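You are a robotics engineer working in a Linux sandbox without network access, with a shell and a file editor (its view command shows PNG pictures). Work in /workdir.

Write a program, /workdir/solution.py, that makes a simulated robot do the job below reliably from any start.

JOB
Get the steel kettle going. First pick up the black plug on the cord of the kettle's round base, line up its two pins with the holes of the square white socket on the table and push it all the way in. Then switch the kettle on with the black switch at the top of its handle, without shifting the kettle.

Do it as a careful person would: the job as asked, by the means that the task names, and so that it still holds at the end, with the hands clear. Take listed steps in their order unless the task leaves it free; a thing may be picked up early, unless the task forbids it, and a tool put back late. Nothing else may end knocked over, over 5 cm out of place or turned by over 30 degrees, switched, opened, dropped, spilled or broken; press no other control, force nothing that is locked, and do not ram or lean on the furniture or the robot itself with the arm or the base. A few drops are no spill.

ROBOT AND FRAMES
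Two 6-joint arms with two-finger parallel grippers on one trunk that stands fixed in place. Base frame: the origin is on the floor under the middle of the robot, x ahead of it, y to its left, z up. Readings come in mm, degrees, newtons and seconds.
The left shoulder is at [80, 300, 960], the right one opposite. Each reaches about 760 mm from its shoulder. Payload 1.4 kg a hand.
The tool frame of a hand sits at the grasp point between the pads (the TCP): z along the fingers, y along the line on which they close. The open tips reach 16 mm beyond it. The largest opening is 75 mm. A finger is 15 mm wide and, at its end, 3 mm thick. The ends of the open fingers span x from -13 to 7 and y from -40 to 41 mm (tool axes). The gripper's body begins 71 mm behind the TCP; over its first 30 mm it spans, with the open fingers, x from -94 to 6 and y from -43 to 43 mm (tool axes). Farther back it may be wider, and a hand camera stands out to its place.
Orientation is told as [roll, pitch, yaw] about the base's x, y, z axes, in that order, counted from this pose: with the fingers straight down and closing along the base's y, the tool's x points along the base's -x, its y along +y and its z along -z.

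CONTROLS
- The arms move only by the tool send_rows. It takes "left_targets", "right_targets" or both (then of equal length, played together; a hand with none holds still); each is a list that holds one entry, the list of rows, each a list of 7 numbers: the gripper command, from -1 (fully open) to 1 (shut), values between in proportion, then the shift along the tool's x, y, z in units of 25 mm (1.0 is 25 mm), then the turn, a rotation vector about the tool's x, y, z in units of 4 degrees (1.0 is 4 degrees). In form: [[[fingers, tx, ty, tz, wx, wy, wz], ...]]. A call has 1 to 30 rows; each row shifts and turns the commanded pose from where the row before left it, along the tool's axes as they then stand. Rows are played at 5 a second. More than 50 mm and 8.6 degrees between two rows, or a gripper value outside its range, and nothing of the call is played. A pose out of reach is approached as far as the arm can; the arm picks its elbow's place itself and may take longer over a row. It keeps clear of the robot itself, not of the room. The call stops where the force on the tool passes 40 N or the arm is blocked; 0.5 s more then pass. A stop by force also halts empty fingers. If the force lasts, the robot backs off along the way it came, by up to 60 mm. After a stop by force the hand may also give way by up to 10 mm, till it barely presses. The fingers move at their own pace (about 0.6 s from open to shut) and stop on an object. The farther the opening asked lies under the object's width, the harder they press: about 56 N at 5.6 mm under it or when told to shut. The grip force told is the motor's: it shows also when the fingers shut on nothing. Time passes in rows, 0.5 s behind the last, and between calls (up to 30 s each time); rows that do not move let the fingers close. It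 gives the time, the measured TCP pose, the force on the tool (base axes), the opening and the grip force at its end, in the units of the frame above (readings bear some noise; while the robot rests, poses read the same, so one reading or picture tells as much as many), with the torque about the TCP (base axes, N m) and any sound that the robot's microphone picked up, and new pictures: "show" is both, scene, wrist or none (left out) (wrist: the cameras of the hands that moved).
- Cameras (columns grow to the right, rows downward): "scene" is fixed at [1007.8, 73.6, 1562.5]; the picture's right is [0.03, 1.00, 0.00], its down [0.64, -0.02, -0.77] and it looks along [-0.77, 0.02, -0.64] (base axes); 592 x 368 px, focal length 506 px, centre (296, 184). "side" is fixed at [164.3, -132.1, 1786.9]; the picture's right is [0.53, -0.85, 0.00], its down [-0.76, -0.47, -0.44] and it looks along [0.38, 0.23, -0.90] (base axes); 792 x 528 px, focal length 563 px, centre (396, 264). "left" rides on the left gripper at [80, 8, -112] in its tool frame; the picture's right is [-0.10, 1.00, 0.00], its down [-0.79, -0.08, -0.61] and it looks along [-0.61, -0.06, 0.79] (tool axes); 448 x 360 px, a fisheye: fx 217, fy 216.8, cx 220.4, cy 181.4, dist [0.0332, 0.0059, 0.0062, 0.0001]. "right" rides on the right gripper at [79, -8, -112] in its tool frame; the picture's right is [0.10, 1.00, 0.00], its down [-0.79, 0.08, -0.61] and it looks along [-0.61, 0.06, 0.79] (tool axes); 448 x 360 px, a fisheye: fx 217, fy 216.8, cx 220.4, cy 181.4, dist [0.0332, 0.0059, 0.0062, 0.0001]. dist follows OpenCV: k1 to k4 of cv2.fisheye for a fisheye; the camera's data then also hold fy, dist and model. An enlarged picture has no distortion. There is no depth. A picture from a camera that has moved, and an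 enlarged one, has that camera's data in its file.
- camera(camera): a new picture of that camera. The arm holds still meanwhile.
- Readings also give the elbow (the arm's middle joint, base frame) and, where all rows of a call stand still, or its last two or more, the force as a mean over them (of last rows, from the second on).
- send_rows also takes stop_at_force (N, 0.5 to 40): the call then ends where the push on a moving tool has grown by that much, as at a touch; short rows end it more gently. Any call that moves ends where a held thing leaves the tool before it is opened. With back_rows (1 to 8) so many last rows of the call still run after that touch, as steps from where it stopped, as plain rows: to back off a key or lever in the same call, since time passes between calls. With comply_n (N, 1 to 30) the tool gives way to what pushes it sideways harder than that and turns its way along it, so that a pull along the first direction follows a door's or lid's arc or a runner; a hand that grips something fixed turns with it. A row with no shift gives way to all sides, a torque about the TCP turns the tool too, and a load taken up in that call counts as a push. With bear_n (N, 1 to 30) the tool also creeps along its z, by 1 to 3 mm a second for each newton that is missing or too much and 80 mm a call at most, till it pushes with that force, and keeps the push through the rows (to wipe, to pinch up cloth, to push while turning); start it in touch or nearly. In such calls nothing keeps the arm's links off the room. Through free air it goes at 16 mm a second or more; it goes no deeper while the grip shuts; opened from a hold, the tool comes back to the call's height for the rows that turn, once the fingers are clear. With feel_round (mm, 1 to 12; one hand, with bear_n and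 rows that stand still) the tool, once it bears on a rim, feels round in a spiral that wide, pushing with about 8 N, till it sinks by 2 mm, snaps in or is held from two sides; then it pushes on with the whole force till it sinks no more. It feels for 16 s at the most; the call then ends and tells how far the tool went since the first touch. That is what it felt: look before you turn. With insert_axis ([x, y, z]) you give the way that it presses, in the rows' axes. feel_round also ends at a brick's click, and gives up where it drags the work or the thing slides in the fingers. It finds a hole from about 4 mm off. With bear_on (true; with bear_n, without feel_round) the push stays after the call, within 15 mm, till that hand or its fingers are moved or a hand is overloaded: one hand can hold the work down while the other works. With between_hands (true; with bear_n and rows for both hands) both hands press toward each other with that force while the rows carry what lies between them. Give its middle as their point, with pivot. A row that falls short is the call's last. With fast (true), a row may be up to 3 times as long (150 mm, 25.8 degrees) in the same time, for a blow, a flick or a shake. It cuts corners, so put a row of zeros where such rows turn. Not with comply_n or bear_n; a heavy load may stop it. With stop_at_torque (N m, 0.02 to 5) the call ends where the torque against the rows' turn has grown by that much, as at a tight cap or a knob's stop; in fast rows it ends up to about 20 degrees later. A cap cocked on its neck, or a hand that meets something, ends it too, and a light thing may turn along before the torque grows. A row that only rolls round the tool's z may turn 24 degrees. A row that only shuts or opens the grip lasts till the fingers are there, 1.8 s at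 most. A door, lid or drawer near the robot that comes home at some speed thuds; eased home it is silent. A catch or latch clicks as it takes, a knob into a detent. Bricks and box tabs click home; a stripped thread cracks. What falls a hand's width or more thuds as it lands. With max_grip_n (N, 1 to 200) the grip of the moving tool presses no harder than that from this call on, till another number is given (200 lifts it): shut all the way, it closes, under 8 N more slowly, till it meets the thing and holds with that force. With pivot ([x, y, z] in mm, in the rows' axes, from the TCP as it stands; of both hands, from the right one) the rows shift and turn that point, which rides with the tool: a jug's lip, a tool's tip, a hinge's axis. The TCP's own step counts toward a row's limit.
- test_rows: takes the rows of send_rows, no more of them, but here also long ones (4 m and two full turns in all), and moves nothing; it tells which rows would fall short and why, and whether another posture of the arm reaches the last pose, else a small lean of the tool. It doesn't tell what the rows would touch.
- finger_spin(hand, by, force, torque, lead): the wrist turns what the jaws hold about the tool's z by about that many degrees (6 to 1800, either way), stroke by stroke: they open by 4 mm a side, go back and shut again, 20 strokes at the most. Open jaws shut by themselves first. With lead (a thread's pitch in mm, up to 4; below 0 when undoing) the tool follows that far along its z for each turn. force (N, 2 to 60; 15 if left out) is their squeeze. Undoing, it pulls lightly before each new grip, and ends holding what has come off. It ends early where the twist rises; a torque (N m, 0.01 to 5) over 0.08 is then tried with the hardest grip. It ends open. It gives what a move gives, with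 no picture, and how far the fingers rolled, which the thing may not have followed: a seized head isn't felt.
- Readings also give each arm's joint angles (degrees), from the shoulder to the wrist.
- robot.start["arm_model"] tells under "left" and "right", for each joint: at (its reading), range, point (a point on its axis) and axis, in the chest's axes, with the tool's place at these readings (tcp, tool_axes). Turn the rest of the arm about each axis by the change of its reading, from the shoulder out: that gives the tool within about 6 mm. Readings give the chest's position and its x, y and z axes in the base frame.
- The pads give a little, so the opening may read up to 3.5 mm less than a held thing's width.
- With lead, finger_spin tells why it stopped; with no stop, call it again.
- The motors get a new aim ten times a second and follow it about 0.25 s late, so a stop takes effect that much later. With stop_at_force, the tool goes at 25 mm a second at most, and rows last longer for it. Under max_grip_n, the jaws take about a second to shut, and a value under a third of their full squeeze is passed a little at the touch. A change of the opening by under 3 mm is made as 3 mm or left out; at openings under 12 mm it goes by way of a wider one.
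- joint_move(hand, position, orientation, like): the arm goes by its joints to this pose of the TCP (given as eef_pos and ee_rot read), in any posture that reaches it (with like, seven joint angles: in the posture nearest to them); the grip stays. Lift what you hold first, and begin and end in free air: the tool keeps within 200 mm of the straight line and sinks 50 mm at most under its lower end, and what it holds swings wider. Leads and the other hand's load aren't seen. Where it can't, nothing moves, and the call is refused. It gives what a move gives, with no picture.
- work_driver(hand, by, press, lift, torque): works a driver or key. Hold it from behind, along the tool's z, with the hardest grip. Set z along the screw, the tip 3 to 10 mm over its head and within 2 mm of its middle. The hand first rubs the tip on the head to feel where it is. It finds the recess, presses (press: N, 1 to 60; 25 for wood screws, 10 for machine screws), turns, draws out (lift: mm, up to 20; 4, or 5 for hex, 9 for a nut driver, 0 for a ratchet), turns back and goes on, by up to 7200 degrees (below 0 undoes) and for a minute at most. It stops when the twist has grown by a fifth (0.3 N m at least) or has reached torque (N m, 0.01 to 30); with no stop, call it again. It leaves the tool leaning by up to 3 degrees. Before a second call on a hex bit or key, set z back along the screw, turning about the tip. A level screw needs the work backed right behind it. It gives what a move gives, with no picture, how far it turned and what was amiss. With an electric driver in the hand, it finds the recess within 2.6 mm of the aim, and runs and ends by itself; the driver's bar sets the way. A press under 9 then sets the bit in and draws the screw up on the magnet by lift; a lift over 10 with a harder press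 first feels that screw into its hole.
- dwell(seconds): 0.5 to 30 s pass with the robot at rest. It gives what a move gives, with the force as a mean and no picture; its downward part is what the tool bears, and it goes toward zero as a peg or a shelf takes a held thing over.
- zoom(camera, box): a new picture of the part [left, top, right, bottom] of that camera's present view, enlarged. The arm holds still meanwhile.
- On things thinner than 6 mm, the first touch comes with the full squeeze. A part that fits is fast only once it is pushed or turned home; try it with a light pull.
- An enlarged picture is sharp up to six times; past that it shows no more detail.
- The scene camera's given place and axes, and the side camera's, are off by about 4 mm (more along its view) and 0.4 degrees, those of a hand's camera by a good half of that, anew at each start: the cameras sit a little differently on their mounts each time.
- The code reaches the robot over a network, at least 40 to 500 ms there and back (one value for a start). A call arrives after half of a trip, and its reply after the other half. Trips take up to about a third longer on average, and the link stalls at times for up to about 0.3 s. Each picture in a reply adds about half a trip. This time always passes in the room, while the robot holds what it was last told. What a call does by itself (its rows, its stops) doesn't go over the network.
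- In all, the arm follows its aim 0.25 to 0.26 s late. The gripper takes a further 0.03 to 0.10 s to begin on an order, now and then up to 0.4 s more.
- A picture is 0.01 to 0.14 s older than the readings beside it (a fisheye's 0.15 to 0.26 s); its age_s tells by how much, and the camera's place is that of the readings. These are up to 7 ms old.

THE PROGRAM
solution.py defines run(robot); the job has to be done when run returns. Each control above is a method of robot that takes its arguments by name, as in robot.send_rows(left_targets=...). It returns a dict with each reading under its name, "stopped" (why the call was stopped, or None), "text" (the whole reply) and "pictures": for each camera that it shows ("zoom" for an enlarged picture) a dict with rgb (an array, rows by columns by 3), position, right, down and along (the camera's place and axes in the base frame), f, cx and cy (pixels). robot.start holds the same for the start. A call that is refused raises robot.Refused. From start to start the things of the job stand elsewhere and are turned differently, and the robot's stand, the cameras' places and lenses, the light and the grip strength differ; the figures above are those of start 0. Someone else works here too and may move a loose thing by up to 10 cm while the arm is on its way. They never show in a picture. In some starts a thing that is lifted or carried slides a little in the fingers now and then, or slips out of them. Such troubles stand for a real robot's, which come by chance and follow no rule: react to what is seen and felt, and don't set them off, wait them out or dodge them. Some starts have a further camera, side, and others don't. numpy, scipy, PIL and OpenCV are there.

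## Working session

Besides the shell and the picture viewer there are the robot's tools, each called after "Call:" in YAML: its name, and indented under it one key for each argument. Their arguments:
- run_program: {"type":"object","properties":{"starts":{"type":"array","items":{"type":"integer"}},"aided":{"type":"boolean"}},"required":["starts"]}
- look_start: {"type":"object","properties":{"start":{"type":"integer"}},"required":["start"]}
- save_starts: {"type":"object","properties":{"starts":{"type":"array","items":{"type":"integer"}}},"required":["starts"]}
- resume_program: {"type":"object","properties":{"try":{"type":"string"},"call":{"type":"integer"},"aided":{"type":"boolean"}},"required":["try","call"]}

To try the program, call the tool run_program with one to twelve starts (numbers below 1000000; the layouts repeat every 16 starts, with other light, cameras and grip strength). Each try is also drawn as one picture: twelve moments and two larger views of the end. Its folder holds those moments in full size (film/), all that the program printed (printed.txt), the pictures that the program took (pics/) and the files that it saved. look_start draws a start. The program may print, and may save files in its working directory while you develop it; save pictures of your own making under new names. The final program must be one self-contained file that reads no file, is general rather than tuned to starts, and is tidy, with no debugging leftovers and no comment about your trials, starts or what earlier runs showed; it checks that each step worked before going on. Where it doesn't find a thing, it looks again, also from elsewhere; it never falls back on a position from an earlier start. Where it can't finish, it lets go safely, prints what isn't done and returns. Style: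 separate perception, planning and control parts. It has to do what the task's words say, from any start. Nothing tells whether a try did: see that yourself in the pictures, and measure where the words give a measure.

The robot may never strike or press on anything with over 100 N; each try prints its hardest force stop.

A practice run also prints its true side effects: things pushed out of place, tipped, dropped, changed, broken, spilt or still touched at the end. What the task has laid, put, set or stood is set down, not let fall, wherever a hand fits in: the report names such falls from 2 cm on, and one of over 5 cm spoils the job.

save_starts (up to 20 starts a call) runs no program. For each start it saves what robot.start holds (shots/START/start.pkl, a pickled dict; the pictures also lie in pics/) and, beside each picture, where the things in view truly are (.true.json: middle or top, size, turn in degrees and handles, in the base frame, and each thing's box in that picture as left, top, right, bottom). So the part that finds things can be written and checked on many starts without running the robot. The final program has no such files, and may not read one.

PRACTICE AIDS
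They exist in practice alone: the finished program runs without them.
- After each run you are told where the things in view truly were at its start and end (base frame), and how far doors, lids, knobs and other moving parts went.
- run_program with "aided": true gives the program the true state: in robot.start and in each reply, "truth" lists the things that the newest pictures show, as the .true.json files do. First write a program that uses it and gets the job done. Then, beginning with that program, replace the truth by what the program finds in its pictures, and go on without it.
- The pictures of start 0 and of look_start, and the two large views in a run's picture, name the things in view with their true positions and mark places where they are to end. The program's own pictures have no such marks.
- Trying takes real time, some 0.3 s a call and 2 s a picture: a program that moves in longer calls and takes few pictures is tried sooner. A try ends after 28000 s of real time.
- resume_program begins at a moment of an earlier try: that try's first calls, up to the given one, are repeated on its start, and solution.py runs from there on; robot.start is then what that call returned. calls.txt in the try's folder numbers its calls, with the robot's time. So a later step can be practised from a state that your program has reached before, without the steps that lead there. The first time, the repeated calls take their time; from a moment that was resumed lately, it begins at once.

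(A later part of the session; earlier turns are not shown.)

Call:
run_program:
  starts: [105096,389849,617498,67227,960300,538493,231534,45727]

```text
start 105096: the program ran to its end; ended at 218 s after 116 calls; force stops 0; side effects: none; picture: runs/044_start105096/film.png
truly, at the start (base frame, mm): kettle base plug middle [325.0, 227.0, 741.0], turned -177.0 degrees; socket middle [467.0, -42.0, 746.0], turned -135.0 degrees; kettle switch middle [508.0, 270.0, 922.0], turned to -0.0 degrees (shut 0.0, open 12.0); kettle lid middle [440.0, 338.0, 923.0], turned to -0.0 degrees (shut 0.0, open 85.0); steel kettle middle [454.0, 324.0, 831.0], turned -45.0 degrees; teaspoon middle [253.0, 284.0, 727.0], turned -129.0 degrees; kettle base cord middle [367.0, 209.0, 732.0]; kettle base middle [438.0, 339.0, 733.0], turned -135.0 degrees; sponge middle [202.0, 159.0, 736.0]; small purple bottle cap middle [499.0, 506.0, 786.0], turned -135.0 degrees; small purple bottle middle [499.0, 506.0, 755.0], turned -135.0 degrees; small blue stapler arm middle [633.0, 273.0, 741.0], turned to -0.0 degrees (shut 0.0, open 13.0); small blue stapler middle [633.0, 272.0, 730.0], turned -100.0 degrees; sugar box lid middle [598.0, 81.0, 786.0], turned -127.0 degrees; sugar box middle [598.0, 81.0, 754.0], turned -127.0 degrees; black mesh pen cup middle [711.0, 194.0, 769.0], turned -135.0 degrees
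truly, at the end (base frame, mm): kettle base plug middle [467.0, -42.0, 760.0], turned -135.0 degrees; socket middle [467.0, -42.0, 746.0], turned -135.0 degrees; kettle switch middle [507.0, 271.0, 917.0], turned to 12.0 degrees (shut 0.0, open 12.0); kettle lid middle [441.0, 338.0, 923.0], turned to -0.0 degrees (shut 0.0, open 85.0); sponge middle [202.0, 159.0, 736.0]; kettle base cord middle [435.0, 112.0, 732.0]; steel kettle middle [454.0, 324.0, 831.0], turned -45.0 degrees; teaspoon middle [253.0, 284.0, 727.0], turned -129.0 degrees; sugar box lid middle [598.0, 81.0, 786.0], turned -127.0 degrees; kettle base middle [439.0, 339.0, 733.0], turned -135.0 degrees; sugar box middle [598.0, 81.0, 754.0], turned -127.0 degrees
truly, parts that move: kettle switch turns from 0 (shut) to 12 (open) degrees: -0 at the start, -0 to 12 on the way, 12 at the end; kettle lid turns from 0 (shut) to 85 (open) degrees: -0 at the start, -0 to -0 on the way, -0 at the end; small blue stapler arm turns from 0 (shut) to 13 (open) degrees: -0 at the start, -0 to -0 on the way, -0 at the end
The plug is in and the kettle's lamp is lit.

start 389849: the program ran to its end; ended at 200 s after 120 calls; force stops 0; side effects: none; picture: runs/044_start389849/film.png
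truly, at the start (base frame, mm): kettle base plug middle [362.0, 243.0, 741.0], turned -33.0 degrees; socket middle [467.0, -42.0, 746.0], turned -135.0 degrees; kettle switch middle [508.0, 270.0, 922.0], turned to -0.0 degrees (shut 0.0, open 12.0); kettle lid middle [440.0, 338.0, 923.0], turned to -0.0 degrees (shut 0.0, open 85.0); steel kettle middle [454.0, 324.0, 831.0], turned -45.0 degrees; teaspoon middle [253.0, 284.0, 727.0], turned -129.0 degrees; kettle base cord middle [355.0, 180.0, 749.0]; kettle base middle [438.0, 339.0, 733.0], turned -135.0 degrees; sponge middle [202.0, 159.0, 736.0]; small purple bottle cap middle [499.0, 506.0, 786.0], turned -135.0 degrees; small purple bottle middle [499.0, 506.0, 755.0], turned -135.0 degrees; small blue stapler arm middle [633.0, 273.0, 741.0], turned to -0.0 degrees (shut 0.0, open 13.0); small blue stapler middle [633.0, 272.0, 730.0], turned -100.0 degrees; sugar box lid middle [598.0, 81.0, 786.0], turned -127.0 degrees; sugar box middle [598.0, 81.0, 754.0], turned -127.0 degrees; black mesh pen cup middle [711.0, 194.0, 769.0], turned -135.0 degrees
truly, at the end (base frame, mm): kettle base plug middle [467.0, -43.0, 760.0], turned -135.0 degrees; socket middle [467.0, -42.0, 746.0], turned -135.0 degrees; kettle switch middle [508.0, 271.0, 917.0], turned to 12.0 degrees (shut 0.0, open 12.0); kettle lid middle [441.0, 338.0, 923.0], turned to -0.0 degrees (shut 0.0, open 85.0); sponge middle [202.0, 159.0, 736.0]; kettle base cord middle [411.0, 103.0, 739.0]; teaspoon middle [253.0, 284.0, 727.0], turned -129.0 degrees; steel kettle middle [454.0, 324.0, 831.0], turned -44.0 degrees; kettle base middle [439.0, 339.0, 733.0], turned -134.0 degrees; sugar box lid middle [598.0, 81.0, 786.0],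 turned -127.0 degrees; sugar box middle [598.0, 81.0, 754.0], turned -127.0 degrees
truly, parts that move: kettle switch turns from 0 (shut) to 12 (open) degrees: -0 at the start, -0 to 12 on the way, 12 at the end; kettle lid turns from 0 (shut) to 85 (open) degrees: -0 at the start, -0 to -0 on the way, -0 at the end; small blue stapler arm turns from 0 (shut) to 13 (open) degrees: -0 at the start, -0 to -0 on the way, -0 at the end
The plug is in and the kettle's lamp is lit.

start 617498: the program ran to its end; ended at 172 s after 120 calls; force stops 0; side effects: none; picture: runs/044_start617498/film.png
truly, at the start (base frame, mm): kettle base plug middle [336.0, 227.0, 741.0], turned -86.0 degrees; socket middle [431.0, -7.0, 746.0], turned -135.0 degrees; kettle switch middle [472.0, 305.0, 922.0], turned to -0.0 degrees (shut 0.0, open 12.0); kettle lid middle [405.0, 374.0, 923.0], turned to -0.0 degrees (shut 0.0, open 85.0); steel kettle middle [418.0, 359.0, 831.0], turned -45.0 degrees; small blue stapler arm middle [598.0, 308.0, 741.0], turned to -0.0 degrees (shut 0.0, open 13.0); small blue stapler middle [598.0, 308.0, 730.0], turned -100.0 degrees; kettle base middle [403.0, 375.0, 733.0], turned -135.0 degrees; sugar box lid middle [562.0, 117.0, 786.0], turned -127.0 degrees; black mesh pen cup middle [675.0, 230.0, 769.0], turned -135.0 degrees; kettle base cord middle [346.0, 208.0, 729.0]; sugar box middle [562.0, 117.0, 754.0], turned -127.0 degrees; small pink-lidded box lid middle [700.0, 403.0, 761.0], turned -163.0 degrees; small purple bottle cap middle [463.0, 541.0, 786.0], turned -135.0 degrees; small pink-lidded box middle [700.0, 403.0, 741.0], turned -163.0 degrees; small purple bottle middle [463.0, 541.0,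 755.0], turned -135.0 degrees
truly, at the end (base frame, mm): kettle base plug middle [431.0, -7.0, 760.0], turned -135.0 degrees; socket middle [431.0, -7.0, 746.0], turned -135.0 degrees; kettle switch middle [472.0, 306.0, 917.0], turned to 12.0 degrees (shut 0.0, open 12.0); kettle lid middle [405.0, 373.0, 923.0], turned to -0.0 degrees (shut 0.0, open 85.0); kettle base cord middle [386.0, 142.0, 733.0]; sponge middle [166.0, 194.0, 736.0]; steel kettle middle [419.0, 359.0, 831.0], turned -45.0 degrees; sugar box lid middle [562.0, 117.0, 786.0], turned -127.0 degrees; teaspoon middle [218.0, 320.0, 727.0], turned -129.0 degrees; sugar box middle [562.0, 117.0, 754.0], turned -127.0 degrees; kettle base middle [403.0, 374.0, 733.0], turned -135.0 degrees
truly, parts that move: kettle switch turns from 0 (shut) to 12 (open) degrees: -0 at the start, -0 to 12 on the way, 12 at the end; kettle lid turns from 0 (shut) to 85 (open) degrees: -0 at the start, -0 to -0 on the way, -0 at the end; small blue stapler arm turns from 0 (shut) to 13 (open) degrees: -0 at the start, -0 to -0 on the way, -0 at the end
The plug is in and the kettle's lamp is lit.

start 67227: the program ran to its end; ended at 244 s after 150 calls; force stops 0; side effects: none; picture: runs/044_start67227/film.png
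truly, at the start (base frame, mm): kettle base plug middle [368.0, 229.0, 741.0], turned -17.0 degrees; socket middle [467.0, -42.0, 746.0], turned -135.0 degrees; kettle switch middle [508.0, 270.0, 922.0], turned to -0.0 degrees (shut 0.0, open 12.0); kettle lid middle [440.0, 338.0, 923.0], turned to -0.0 degrees (shut 0.0, open 85.0); steel kettle middle [454.0, 324.0, 831.0], turned -45.0 degrees; teaspoon middle [253.0, 284.0, 727.0], turned -129.0 degrees; kettle base middle [438.0, 339.0, 733.0], turned -135.0 degrees; kettle base cord middle [379.0, 168.0, 744.0]; sponge middle [202.0, 159.0, 736.0]; small purple bottle cap middle [499.0, 506.0, 786.0], turned -135.0 degrees; small purple bottle middle [499.0, 506.0, 755.0], turned -135.0 degrees; small blue stapler arm middle [633.0, 273.0, 741.0], turned to -0.0 degrees (shut 0.0, open 13.0); small blue stapler middle [633.0, 272.0, 730.0], turned -100.0 degrees; sugar box lid middle [598.0, 81.0, 786.0], turned -127.0 degrees; sugar box middle [598.0, 81.0, 754.0], turned -127.0 degrees; black mesh pen cup middle [711.0, 194.0, 769.0], turned -135.0 degrees
truly, at the end (base frame, mm): kettle base plug middle [467.0, -43.0, 760.0], turned -135.0 degrees; socket middle [467.0, -42.0, 746.0], turned -135.0 degrees; kettle switch middle [507.0, 271.0, 917.0], turned to 12.0 degrees (shut 0.0, open 12.0); kettle lid middle [440.0, 338.0, 923.0], turned to -0.0 degrees (shut 0.0, open 85.0); sponge middle [202.0, 159.0, 736.0]; kettle base cord middle [412.0, 103.0, 739.0]; teaspoon middle [253.0, 284.0, 727.0], turned -129.0 degrees; steel kettle middle [454.0, 323.0, 831.0], turned -44.0 degrees; sugar box lid middle [598.0, 81.0, 786.0], turned -127.0 degrees; kettle base middle [438.0, 339.0, 733.0],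 turned -134.0 degrees; sugar box middle [598.0, 81.0, 754.0], turned -127.0 degrees
truly, parts that move: kettle switch turns from 0 (shut) to 12 (open) degrees: -0 at the start, -0 to 12 on the way, 12 at the end; kettle lid turns from 0 (shut) to 85 (open) degrees: -0 at the start, -0 to -0 on the way, -0 at the end; small blue stapler arm turns from 0 (shut) to 13 (open) degrees: -0 at the start, -0 to -0 on the way, -0 at the end
Lining up broke off: stopped in row 9 (left hand): the held thing left the tool; the commanded pose is now the measured one.
Plugging in broke off: the pins are not in the holes.
The plug is in and the kettle's lamp is lit.

start 960300: the program ran to its end; ended at 173 s after 117 calls; force stops 0; side effects: none; picture: runs/044_start960300/film.png
truly, at the start (base frame, mm): kettle base plug middle [402.0, 48.0, 741.0], turned 133.0 degrees; socket middle [467.0, -42.0, 746.0], turned -135.0 degrees; kettle switch middle [508.0, 270.0, 922.0], turned to -0.0 degrees (shut 0.0, open 12.0); kettle lid middle [440.0, 338.0, 923.0], turned to -0.0 degrees (shut 0.0, open 85.0); steel kettle middle [454.0, 324.0, 831.0], turned -45.0 degrees; teaspoon middle [253.0, 284.0, 727.0], turned -129.0 degrees; kettle base middle [438.0, 339.0, 733.0], turned -135.0 degrees; sponge middle [202.0, 159.0, 736.0]; kettle base cord middle [462.0, 171.0, 733.0]; small purple bottle cap middle [499.0, 506.0, 786.0], turned -135.0 degrees; small purple bottle middle [499.0, 506.0, 755.0], turned -135.0 degrees; small blue stapler arm middle [633.0, 273.0, 741.0], turned to -0.0 degrees (shut 0.0, open 13.0); small blue stapler middle [633.0, 272.0, 730.0], turned -100.0 degrees; sugar box lid middle [598.0, 81.0, 786.0], turned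 -127.0 degrees; sugar box middle [598.0, 81.0, 754.0], turned -127.0 degrees; black mesh pen cup middle [711.0, 194.0, 769.0], turned -135.0 degrees
truly, at the end (base frame, mm): kettle base plug middle [467.0, -43.0, 760.0], turned -135.0 degrees; socket middle [467.0, -42.0, 746.0], turned -135.0 degrees; kettle switch middle [507.0, 271.0, 917.0], turned to 12.0 degrees (shut 0.0, open 12.0); kettle lid middle [440.0, 338.0, 923.0], turned to -0.0 degrees (shut 0.0, open 85.0); sponge middle [202.0, 159.0, 736.0]; kettle base cord middle [441.0, 128.0, 745.0]; teaspoon middle [253.0, 284.0, 727.0], turned -129.0 degrees; steel kettle middle [454.0, 324.0, 831.0], turned -45.0 degrees; kettle base middle [438.0, 339.0, 733.0], turned -135.0 degrees; sugar box lid middle [598.0, 81.0, 786.0], turned -127.0 degrees; sugar box middle [598.0, 81.0, 754.0], turned -127.0 degrees
truly, parts that move: kettle switch turns from 0 (shut) to 12 (open) degrees: -0 at the start, -0 to 12 on the way, 12 at the end; kettle lid turns from 0 (shut) to 85 (open) degrees: -0 at the start, -0 to -0 on the way, -0 at the end; small blue stapler arm turns from 0 (shut) to 13 (open) degrees: -0 at the start, -0 to -0 on the way, -0 at the end
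The plug is in and the kettle's lamp is lit.

start 538493: the program ran to its end; ended at 170 s after 108 calls; force stops 0; side effects: none; picture: runs/044_start538493/film.png
truly, at the start (base frame, mm): kettle base plug middle [293.0, 193.0, 741.0], turned -151.0 degrees; socket middle [431.0, -7.0, 746.0], turned -135.0 degrees; kettle switch middle [472.0, 305.0, 922.0], turned to -0.0 degrees (shut 0.0, open 12.0); steel kettle middle [418.0, 359.0, 831.0], turned -45.0 degrees; kettle lid middle [405.0, 374.0, 923.0], turned to -0.0 degrees (shut 0.0, open 85.0); small blue stapler arm middle [598.0, 308.0, 741.0], turned to -0.0 degrees (shut 0.0, open 13.0); small blue stapler middle [598.0, 308.0, 730.0], turned -100.0 degrees; kettle base middle [403.0, 375.0, 733.0], turned -135.0 degrees; sugar box lid middle [562.0, 117.0, 786.0], turned -127.0 degrees; kettle base cord middle [342.0, 216.0, 730.0]; black mesh pen cup middle [675.0, 230.0, 769.0], turned -135.0 degrees; sugar box middle [562.0, 117.0, 754.0], turned -127.0 degrees; small pink-lidded box lid middle [700.0, 403.0, 761.0], turned -163.0 degrees; small pink-lidded box middle [700.0, 403.0, 741.0], turned -163.0 degrees; teaspoon middle [218.0, 320.0, 727.0], turned -129.0 degrees; patterned mug middle [620.0, 585.0, 763.0], turned -20.0 degrees
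truly, at the end (base frame, mm): kettle base plug middle [431.0, -7.0, 760.0], turned -135.0 degrees; socket middle [431.0, -7.0, 746.0], turned -135.0 degrees; kettle switch middle [472.0, 306.0, 917.0], turned to 12.0 degrees (shut 0.0, open 12.0); kettle lid middle [405.0, 374.0, 923.0], turned to -0.0 degrees (shut 0.0, open 85.0); kettle base cord middle [400.0, 147.0, 733.0]; sponge middle [166.0, 194.0, 736.0]; steel kettle middle [418.0, 359.0, 831.0], turned -45.0 degrees; sugar box lid middle [562.0, 117.0, 786.0], turned -127.0 degrees; teaspoon middle [218.0, 320.0, 727.0], turned -129.0 degrees; sugar box middle [562.0, 117.0, 754.0], turned -127.0 degrees; kettle base middle [403.0, 374.0, 733.0], turned -135.0 degrees; small blue stapler arm middle [598.0, 308.0, 741.0], turned to -0.0 degrees (shut 0.0, open 13.0); small blue stapler middle [598.0, 308.0, 730.0], turned -100.0 degrees
truly, parts that move: kettle switch turns from 0 (shut) to 12 (open) degrees: -0 at the start, -0 to 12 on the way, 12 at the end; kettle lid turns from 0 (shut) to 85 (open) degrees: -0 at the start, -0 to -0 on the way, -0 at the end; small blue stapler arm turns from 0 (shut) to 13 (open) degrees: -0 at the start, -0 to -0 on the way, -0 at the end
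The plug is in and the kettle's lamp is lit.

start 231534: the program ran to its end; ended at 272 s after 153 calls; force stops 0; side effects: none; picture: runs/044_start231534/film.png
truly, at the start (base frame, mm): kettle base plug middle [394.0, 184.0, 741.0], turned 70.0 degrees; socket middle [502.0, -7.0, 746.0], turned -135.0 degrees; kettle switch middle [543.0, 305.0, 922.0], turned to -0.0 degrees (shut 0.0, open 12.0); teaspoon middle [288.0, 320.0, 727.0], turned -129.0 degrees; kettle lid middle [476.0, 374.0, 923.0], turned to -0.0 degrees (shut 0.0, open 85.0); sponge middle [237.0, 194.0, 736.0]; steel kettle middle [489.0, 359.0, 831.0], turned -45.0 degrees; kettle base middle [474.0, 375.0, 733.0], turned -135.0 degrees; kettle base cord middle [464.0, 192.0, 733.0]; small purple bottle cap middle [534.0, 541.0, 786.0], turned -135.0 degrees; small purple bottle middle [534.0, 541.0, 755.0], turned -135.0 degrees; sugar box lid middle [633.0, 117.0, 786.0], turned -127.0 degrees; small blue stapler arm middle [668.0, 308.0, 741.0], turned to -0.0 degrees (shut 0.0, open 13.0); small blue stapler middle [668.0, 308.0, 730.0], turned -100.0 degrees; sugar box middle [633.0, 117.0, 754.0], turned -127.0 degrees
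truly, at the end (base frame, mm): kettle base plug middle [502.0, -7.0, 760.0], turned -135.0 degrees; socket middle [502.0, -7.0, 746.0], turned -135.0 degrees; kettle switch middle [542.0, 306.0, 917.0], turned to 12.0 degrees (shut 0.0, open 12.0); sponge middle [237.0, 194.0, 736.0]; kettle lid middle [476.0, 374.0, 923.0], turned to -0.0 degrees (shut 0.0, open 85.0); kettle base cord middle [473.0, 152.0, 755.0]; teaspoon middle [288.0, 320.0, 727.0], turned -129.0 degrees; steel kettle middle [489.0, 359.0, 831.0], turned -45.0 degrees; sugar box lid middle [633.0, 117.0, 786.0], turned -127.0 degrees; kettle base middle [474.0, 375.0, 733.0], turned -135.0 degrees; sugar box middle [633.0, 117.0, 754.0], turned -127.0 degrees
truly, parts that move: kettle switch turns from 0 (shut) to 12 (open) degrees: -0 at the start, -0 to 12 on the way, 12 at the end; kettle lid turns from 0 (shut) to 85 (open) degrees: -0 at the start, -0 to -0 on the way, -0 at the end; small blue stapler arm turns from 0 (shut) to 13 (open) degrees: -0 at the start, -0 to -0 on the way, -0 at the end
The plug is in and the kettle's lamp is lit.

start 45727: the program ran to its end; ended at 185 s after 114 calls; force stops 0; side effects: none; picture: runs/044_start45727/film.png
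truly, at the start (base frame, mm): kettle base plug middle [326.0, 87.0, 741.0], turned 45.0 degrees; socket middle [431.0, -7.0, 746.0], turned -135.0 degrees; kettle switch middle [472.0, 305.0, 922.0], turned to -0.0 degrees (shut 0.0, open 12.0); steel kettle middle [418.0, 359.0, 831.0], turned -45.0 degrees; kettle lid middle [405.0, 374.0, 923.0], turned to -0.0 degrees (shut 0.0, open 85.0); small blue stapler arm middle [598.0, 308.0, 741.0], turned to -0.0 degrees (shut 0.0, open 13.0); small blue stapler middle [598.0, 308.0, 730.0], turned -100.0 degrees; kettle base middle [403.0, 375.0, 733.0], turned -135.0 degrees; sugar box lid middle [562.0, 117.0, 786.0], turned -127.0 degrees; black mesh pen cup middle [675.0, 230.0, 769.0], turned -135.0 degrees; kettle base cord middle [393.0, 163.0, 730.0]; sugar box middle [562.0, 117.0, 754.0], turned -127.0 degrees; small pink-lidded box lid middle [700.0, 403.0, 761.0], turned -163.0 degrees; small purple bottle cap middle [463.0, 541.0, 786.0], turned -135.0 degrees; small pink-lidded box middle [700.0, 403.0, 741.0], turned -163.0 degrees; teaspoon middle [218.0, 320.0, 727.0], turned -129.0 degrees
truly, at the end (base frame, mm): kettle base plug middle [431.0, -7.0, 760.0], turned -135.0 degrees; socket middle [431.0, -7.0, 746.0], turned -135.0 degrees; kettle switch middle [471.0, 306.0, 917.0], turned to 12.0 degrees (shut 0.0, open 12.0); kettle lid middle [405.0, 374.0, 923.0], turned to -0.0 degrees (shut 0.0, open 85.0); kettle base cord middle [382.0, 140.0, 735.0]; sponge middle [166.0, 194.0, 736.0]; steel kettle middle [418.0, 359.0, 831.0], turned -45.0 degrees; sugar box lid middle [562.0, 117.0, 786.0], turned -127.0 degrees; teaspoon middle [218.0, 320.0, 727.0], turned -129.0 degrees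; sugar box middle [562.0, 117.0, 754.0], turned -127.0 degrees; kettle base middle [403.0, 375.0, 733.0], turned -135.0 degrees; small blue stapler arm middle [598.0, 308.0, 741.0], turned to -0.0 degrees (shut 0.0, open 13.0)
truly, parts that move: kettle switch turns from 0 (shut) to 12 (open) degrees: -0 at the start, -0 to 12 on the way, 12 at the end; kettle lid turns from 0 (shut) to 85 (open) degrees: -0 at the start, -0 to -0 on the way, -0 at the end; small blue stapler arm turns from 0 (shut) to 13 (open) degrees: -0 at the start, -0 to -0 on the way, -0 at the end
The plug is in and the kettle's lamp is lit.
```

View /workdir/runs/044_start67227/film.png

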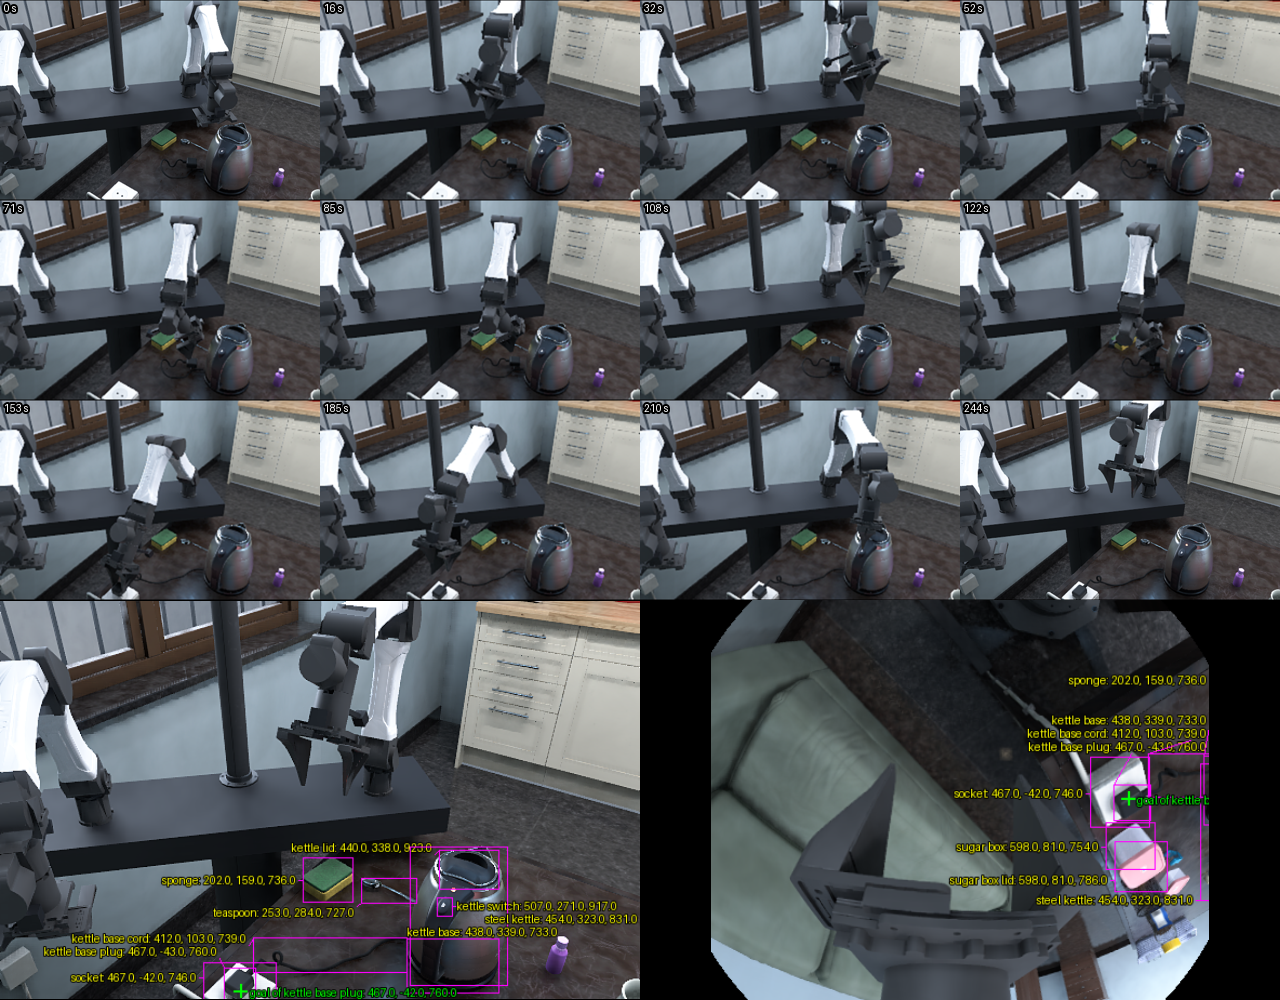

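```bash
cd /workdir && md5sum solution.py runs/04[34]_*/solution.py | cut -c1-32 | sort | uniq -c; cat runs/04[34]_*/printed.txt | cut -c1-100 | sort | uniq -c; grep -nE '^(import|from) ' solution.py; grep -niE 'trial[^s]|start [0-9]|debug|todo|layout' solution.py
```

```text
     17 97bdc28f17c49d2f41bf48dda96cd2ec
      1 Lining up broke off: stopped in row 7 (left hand): the held thing left the tool; the commanded pose 
      1 Lining up broke off: stopped in row 9 (left hand): the held thing left the tool; the commanded pose 
      2 Plugging in broke off: the pins are not in the holes.
     16 The plug is in and the kettle's lamp is lit.
6:import collections
7:import contextlib
8:import itertools
10:import cv2
11:import numpy as np
12:from scipy import ndimage
13:from scipy.optimize import least_squares
14:from scipy.spatial.transform import Rotation
```

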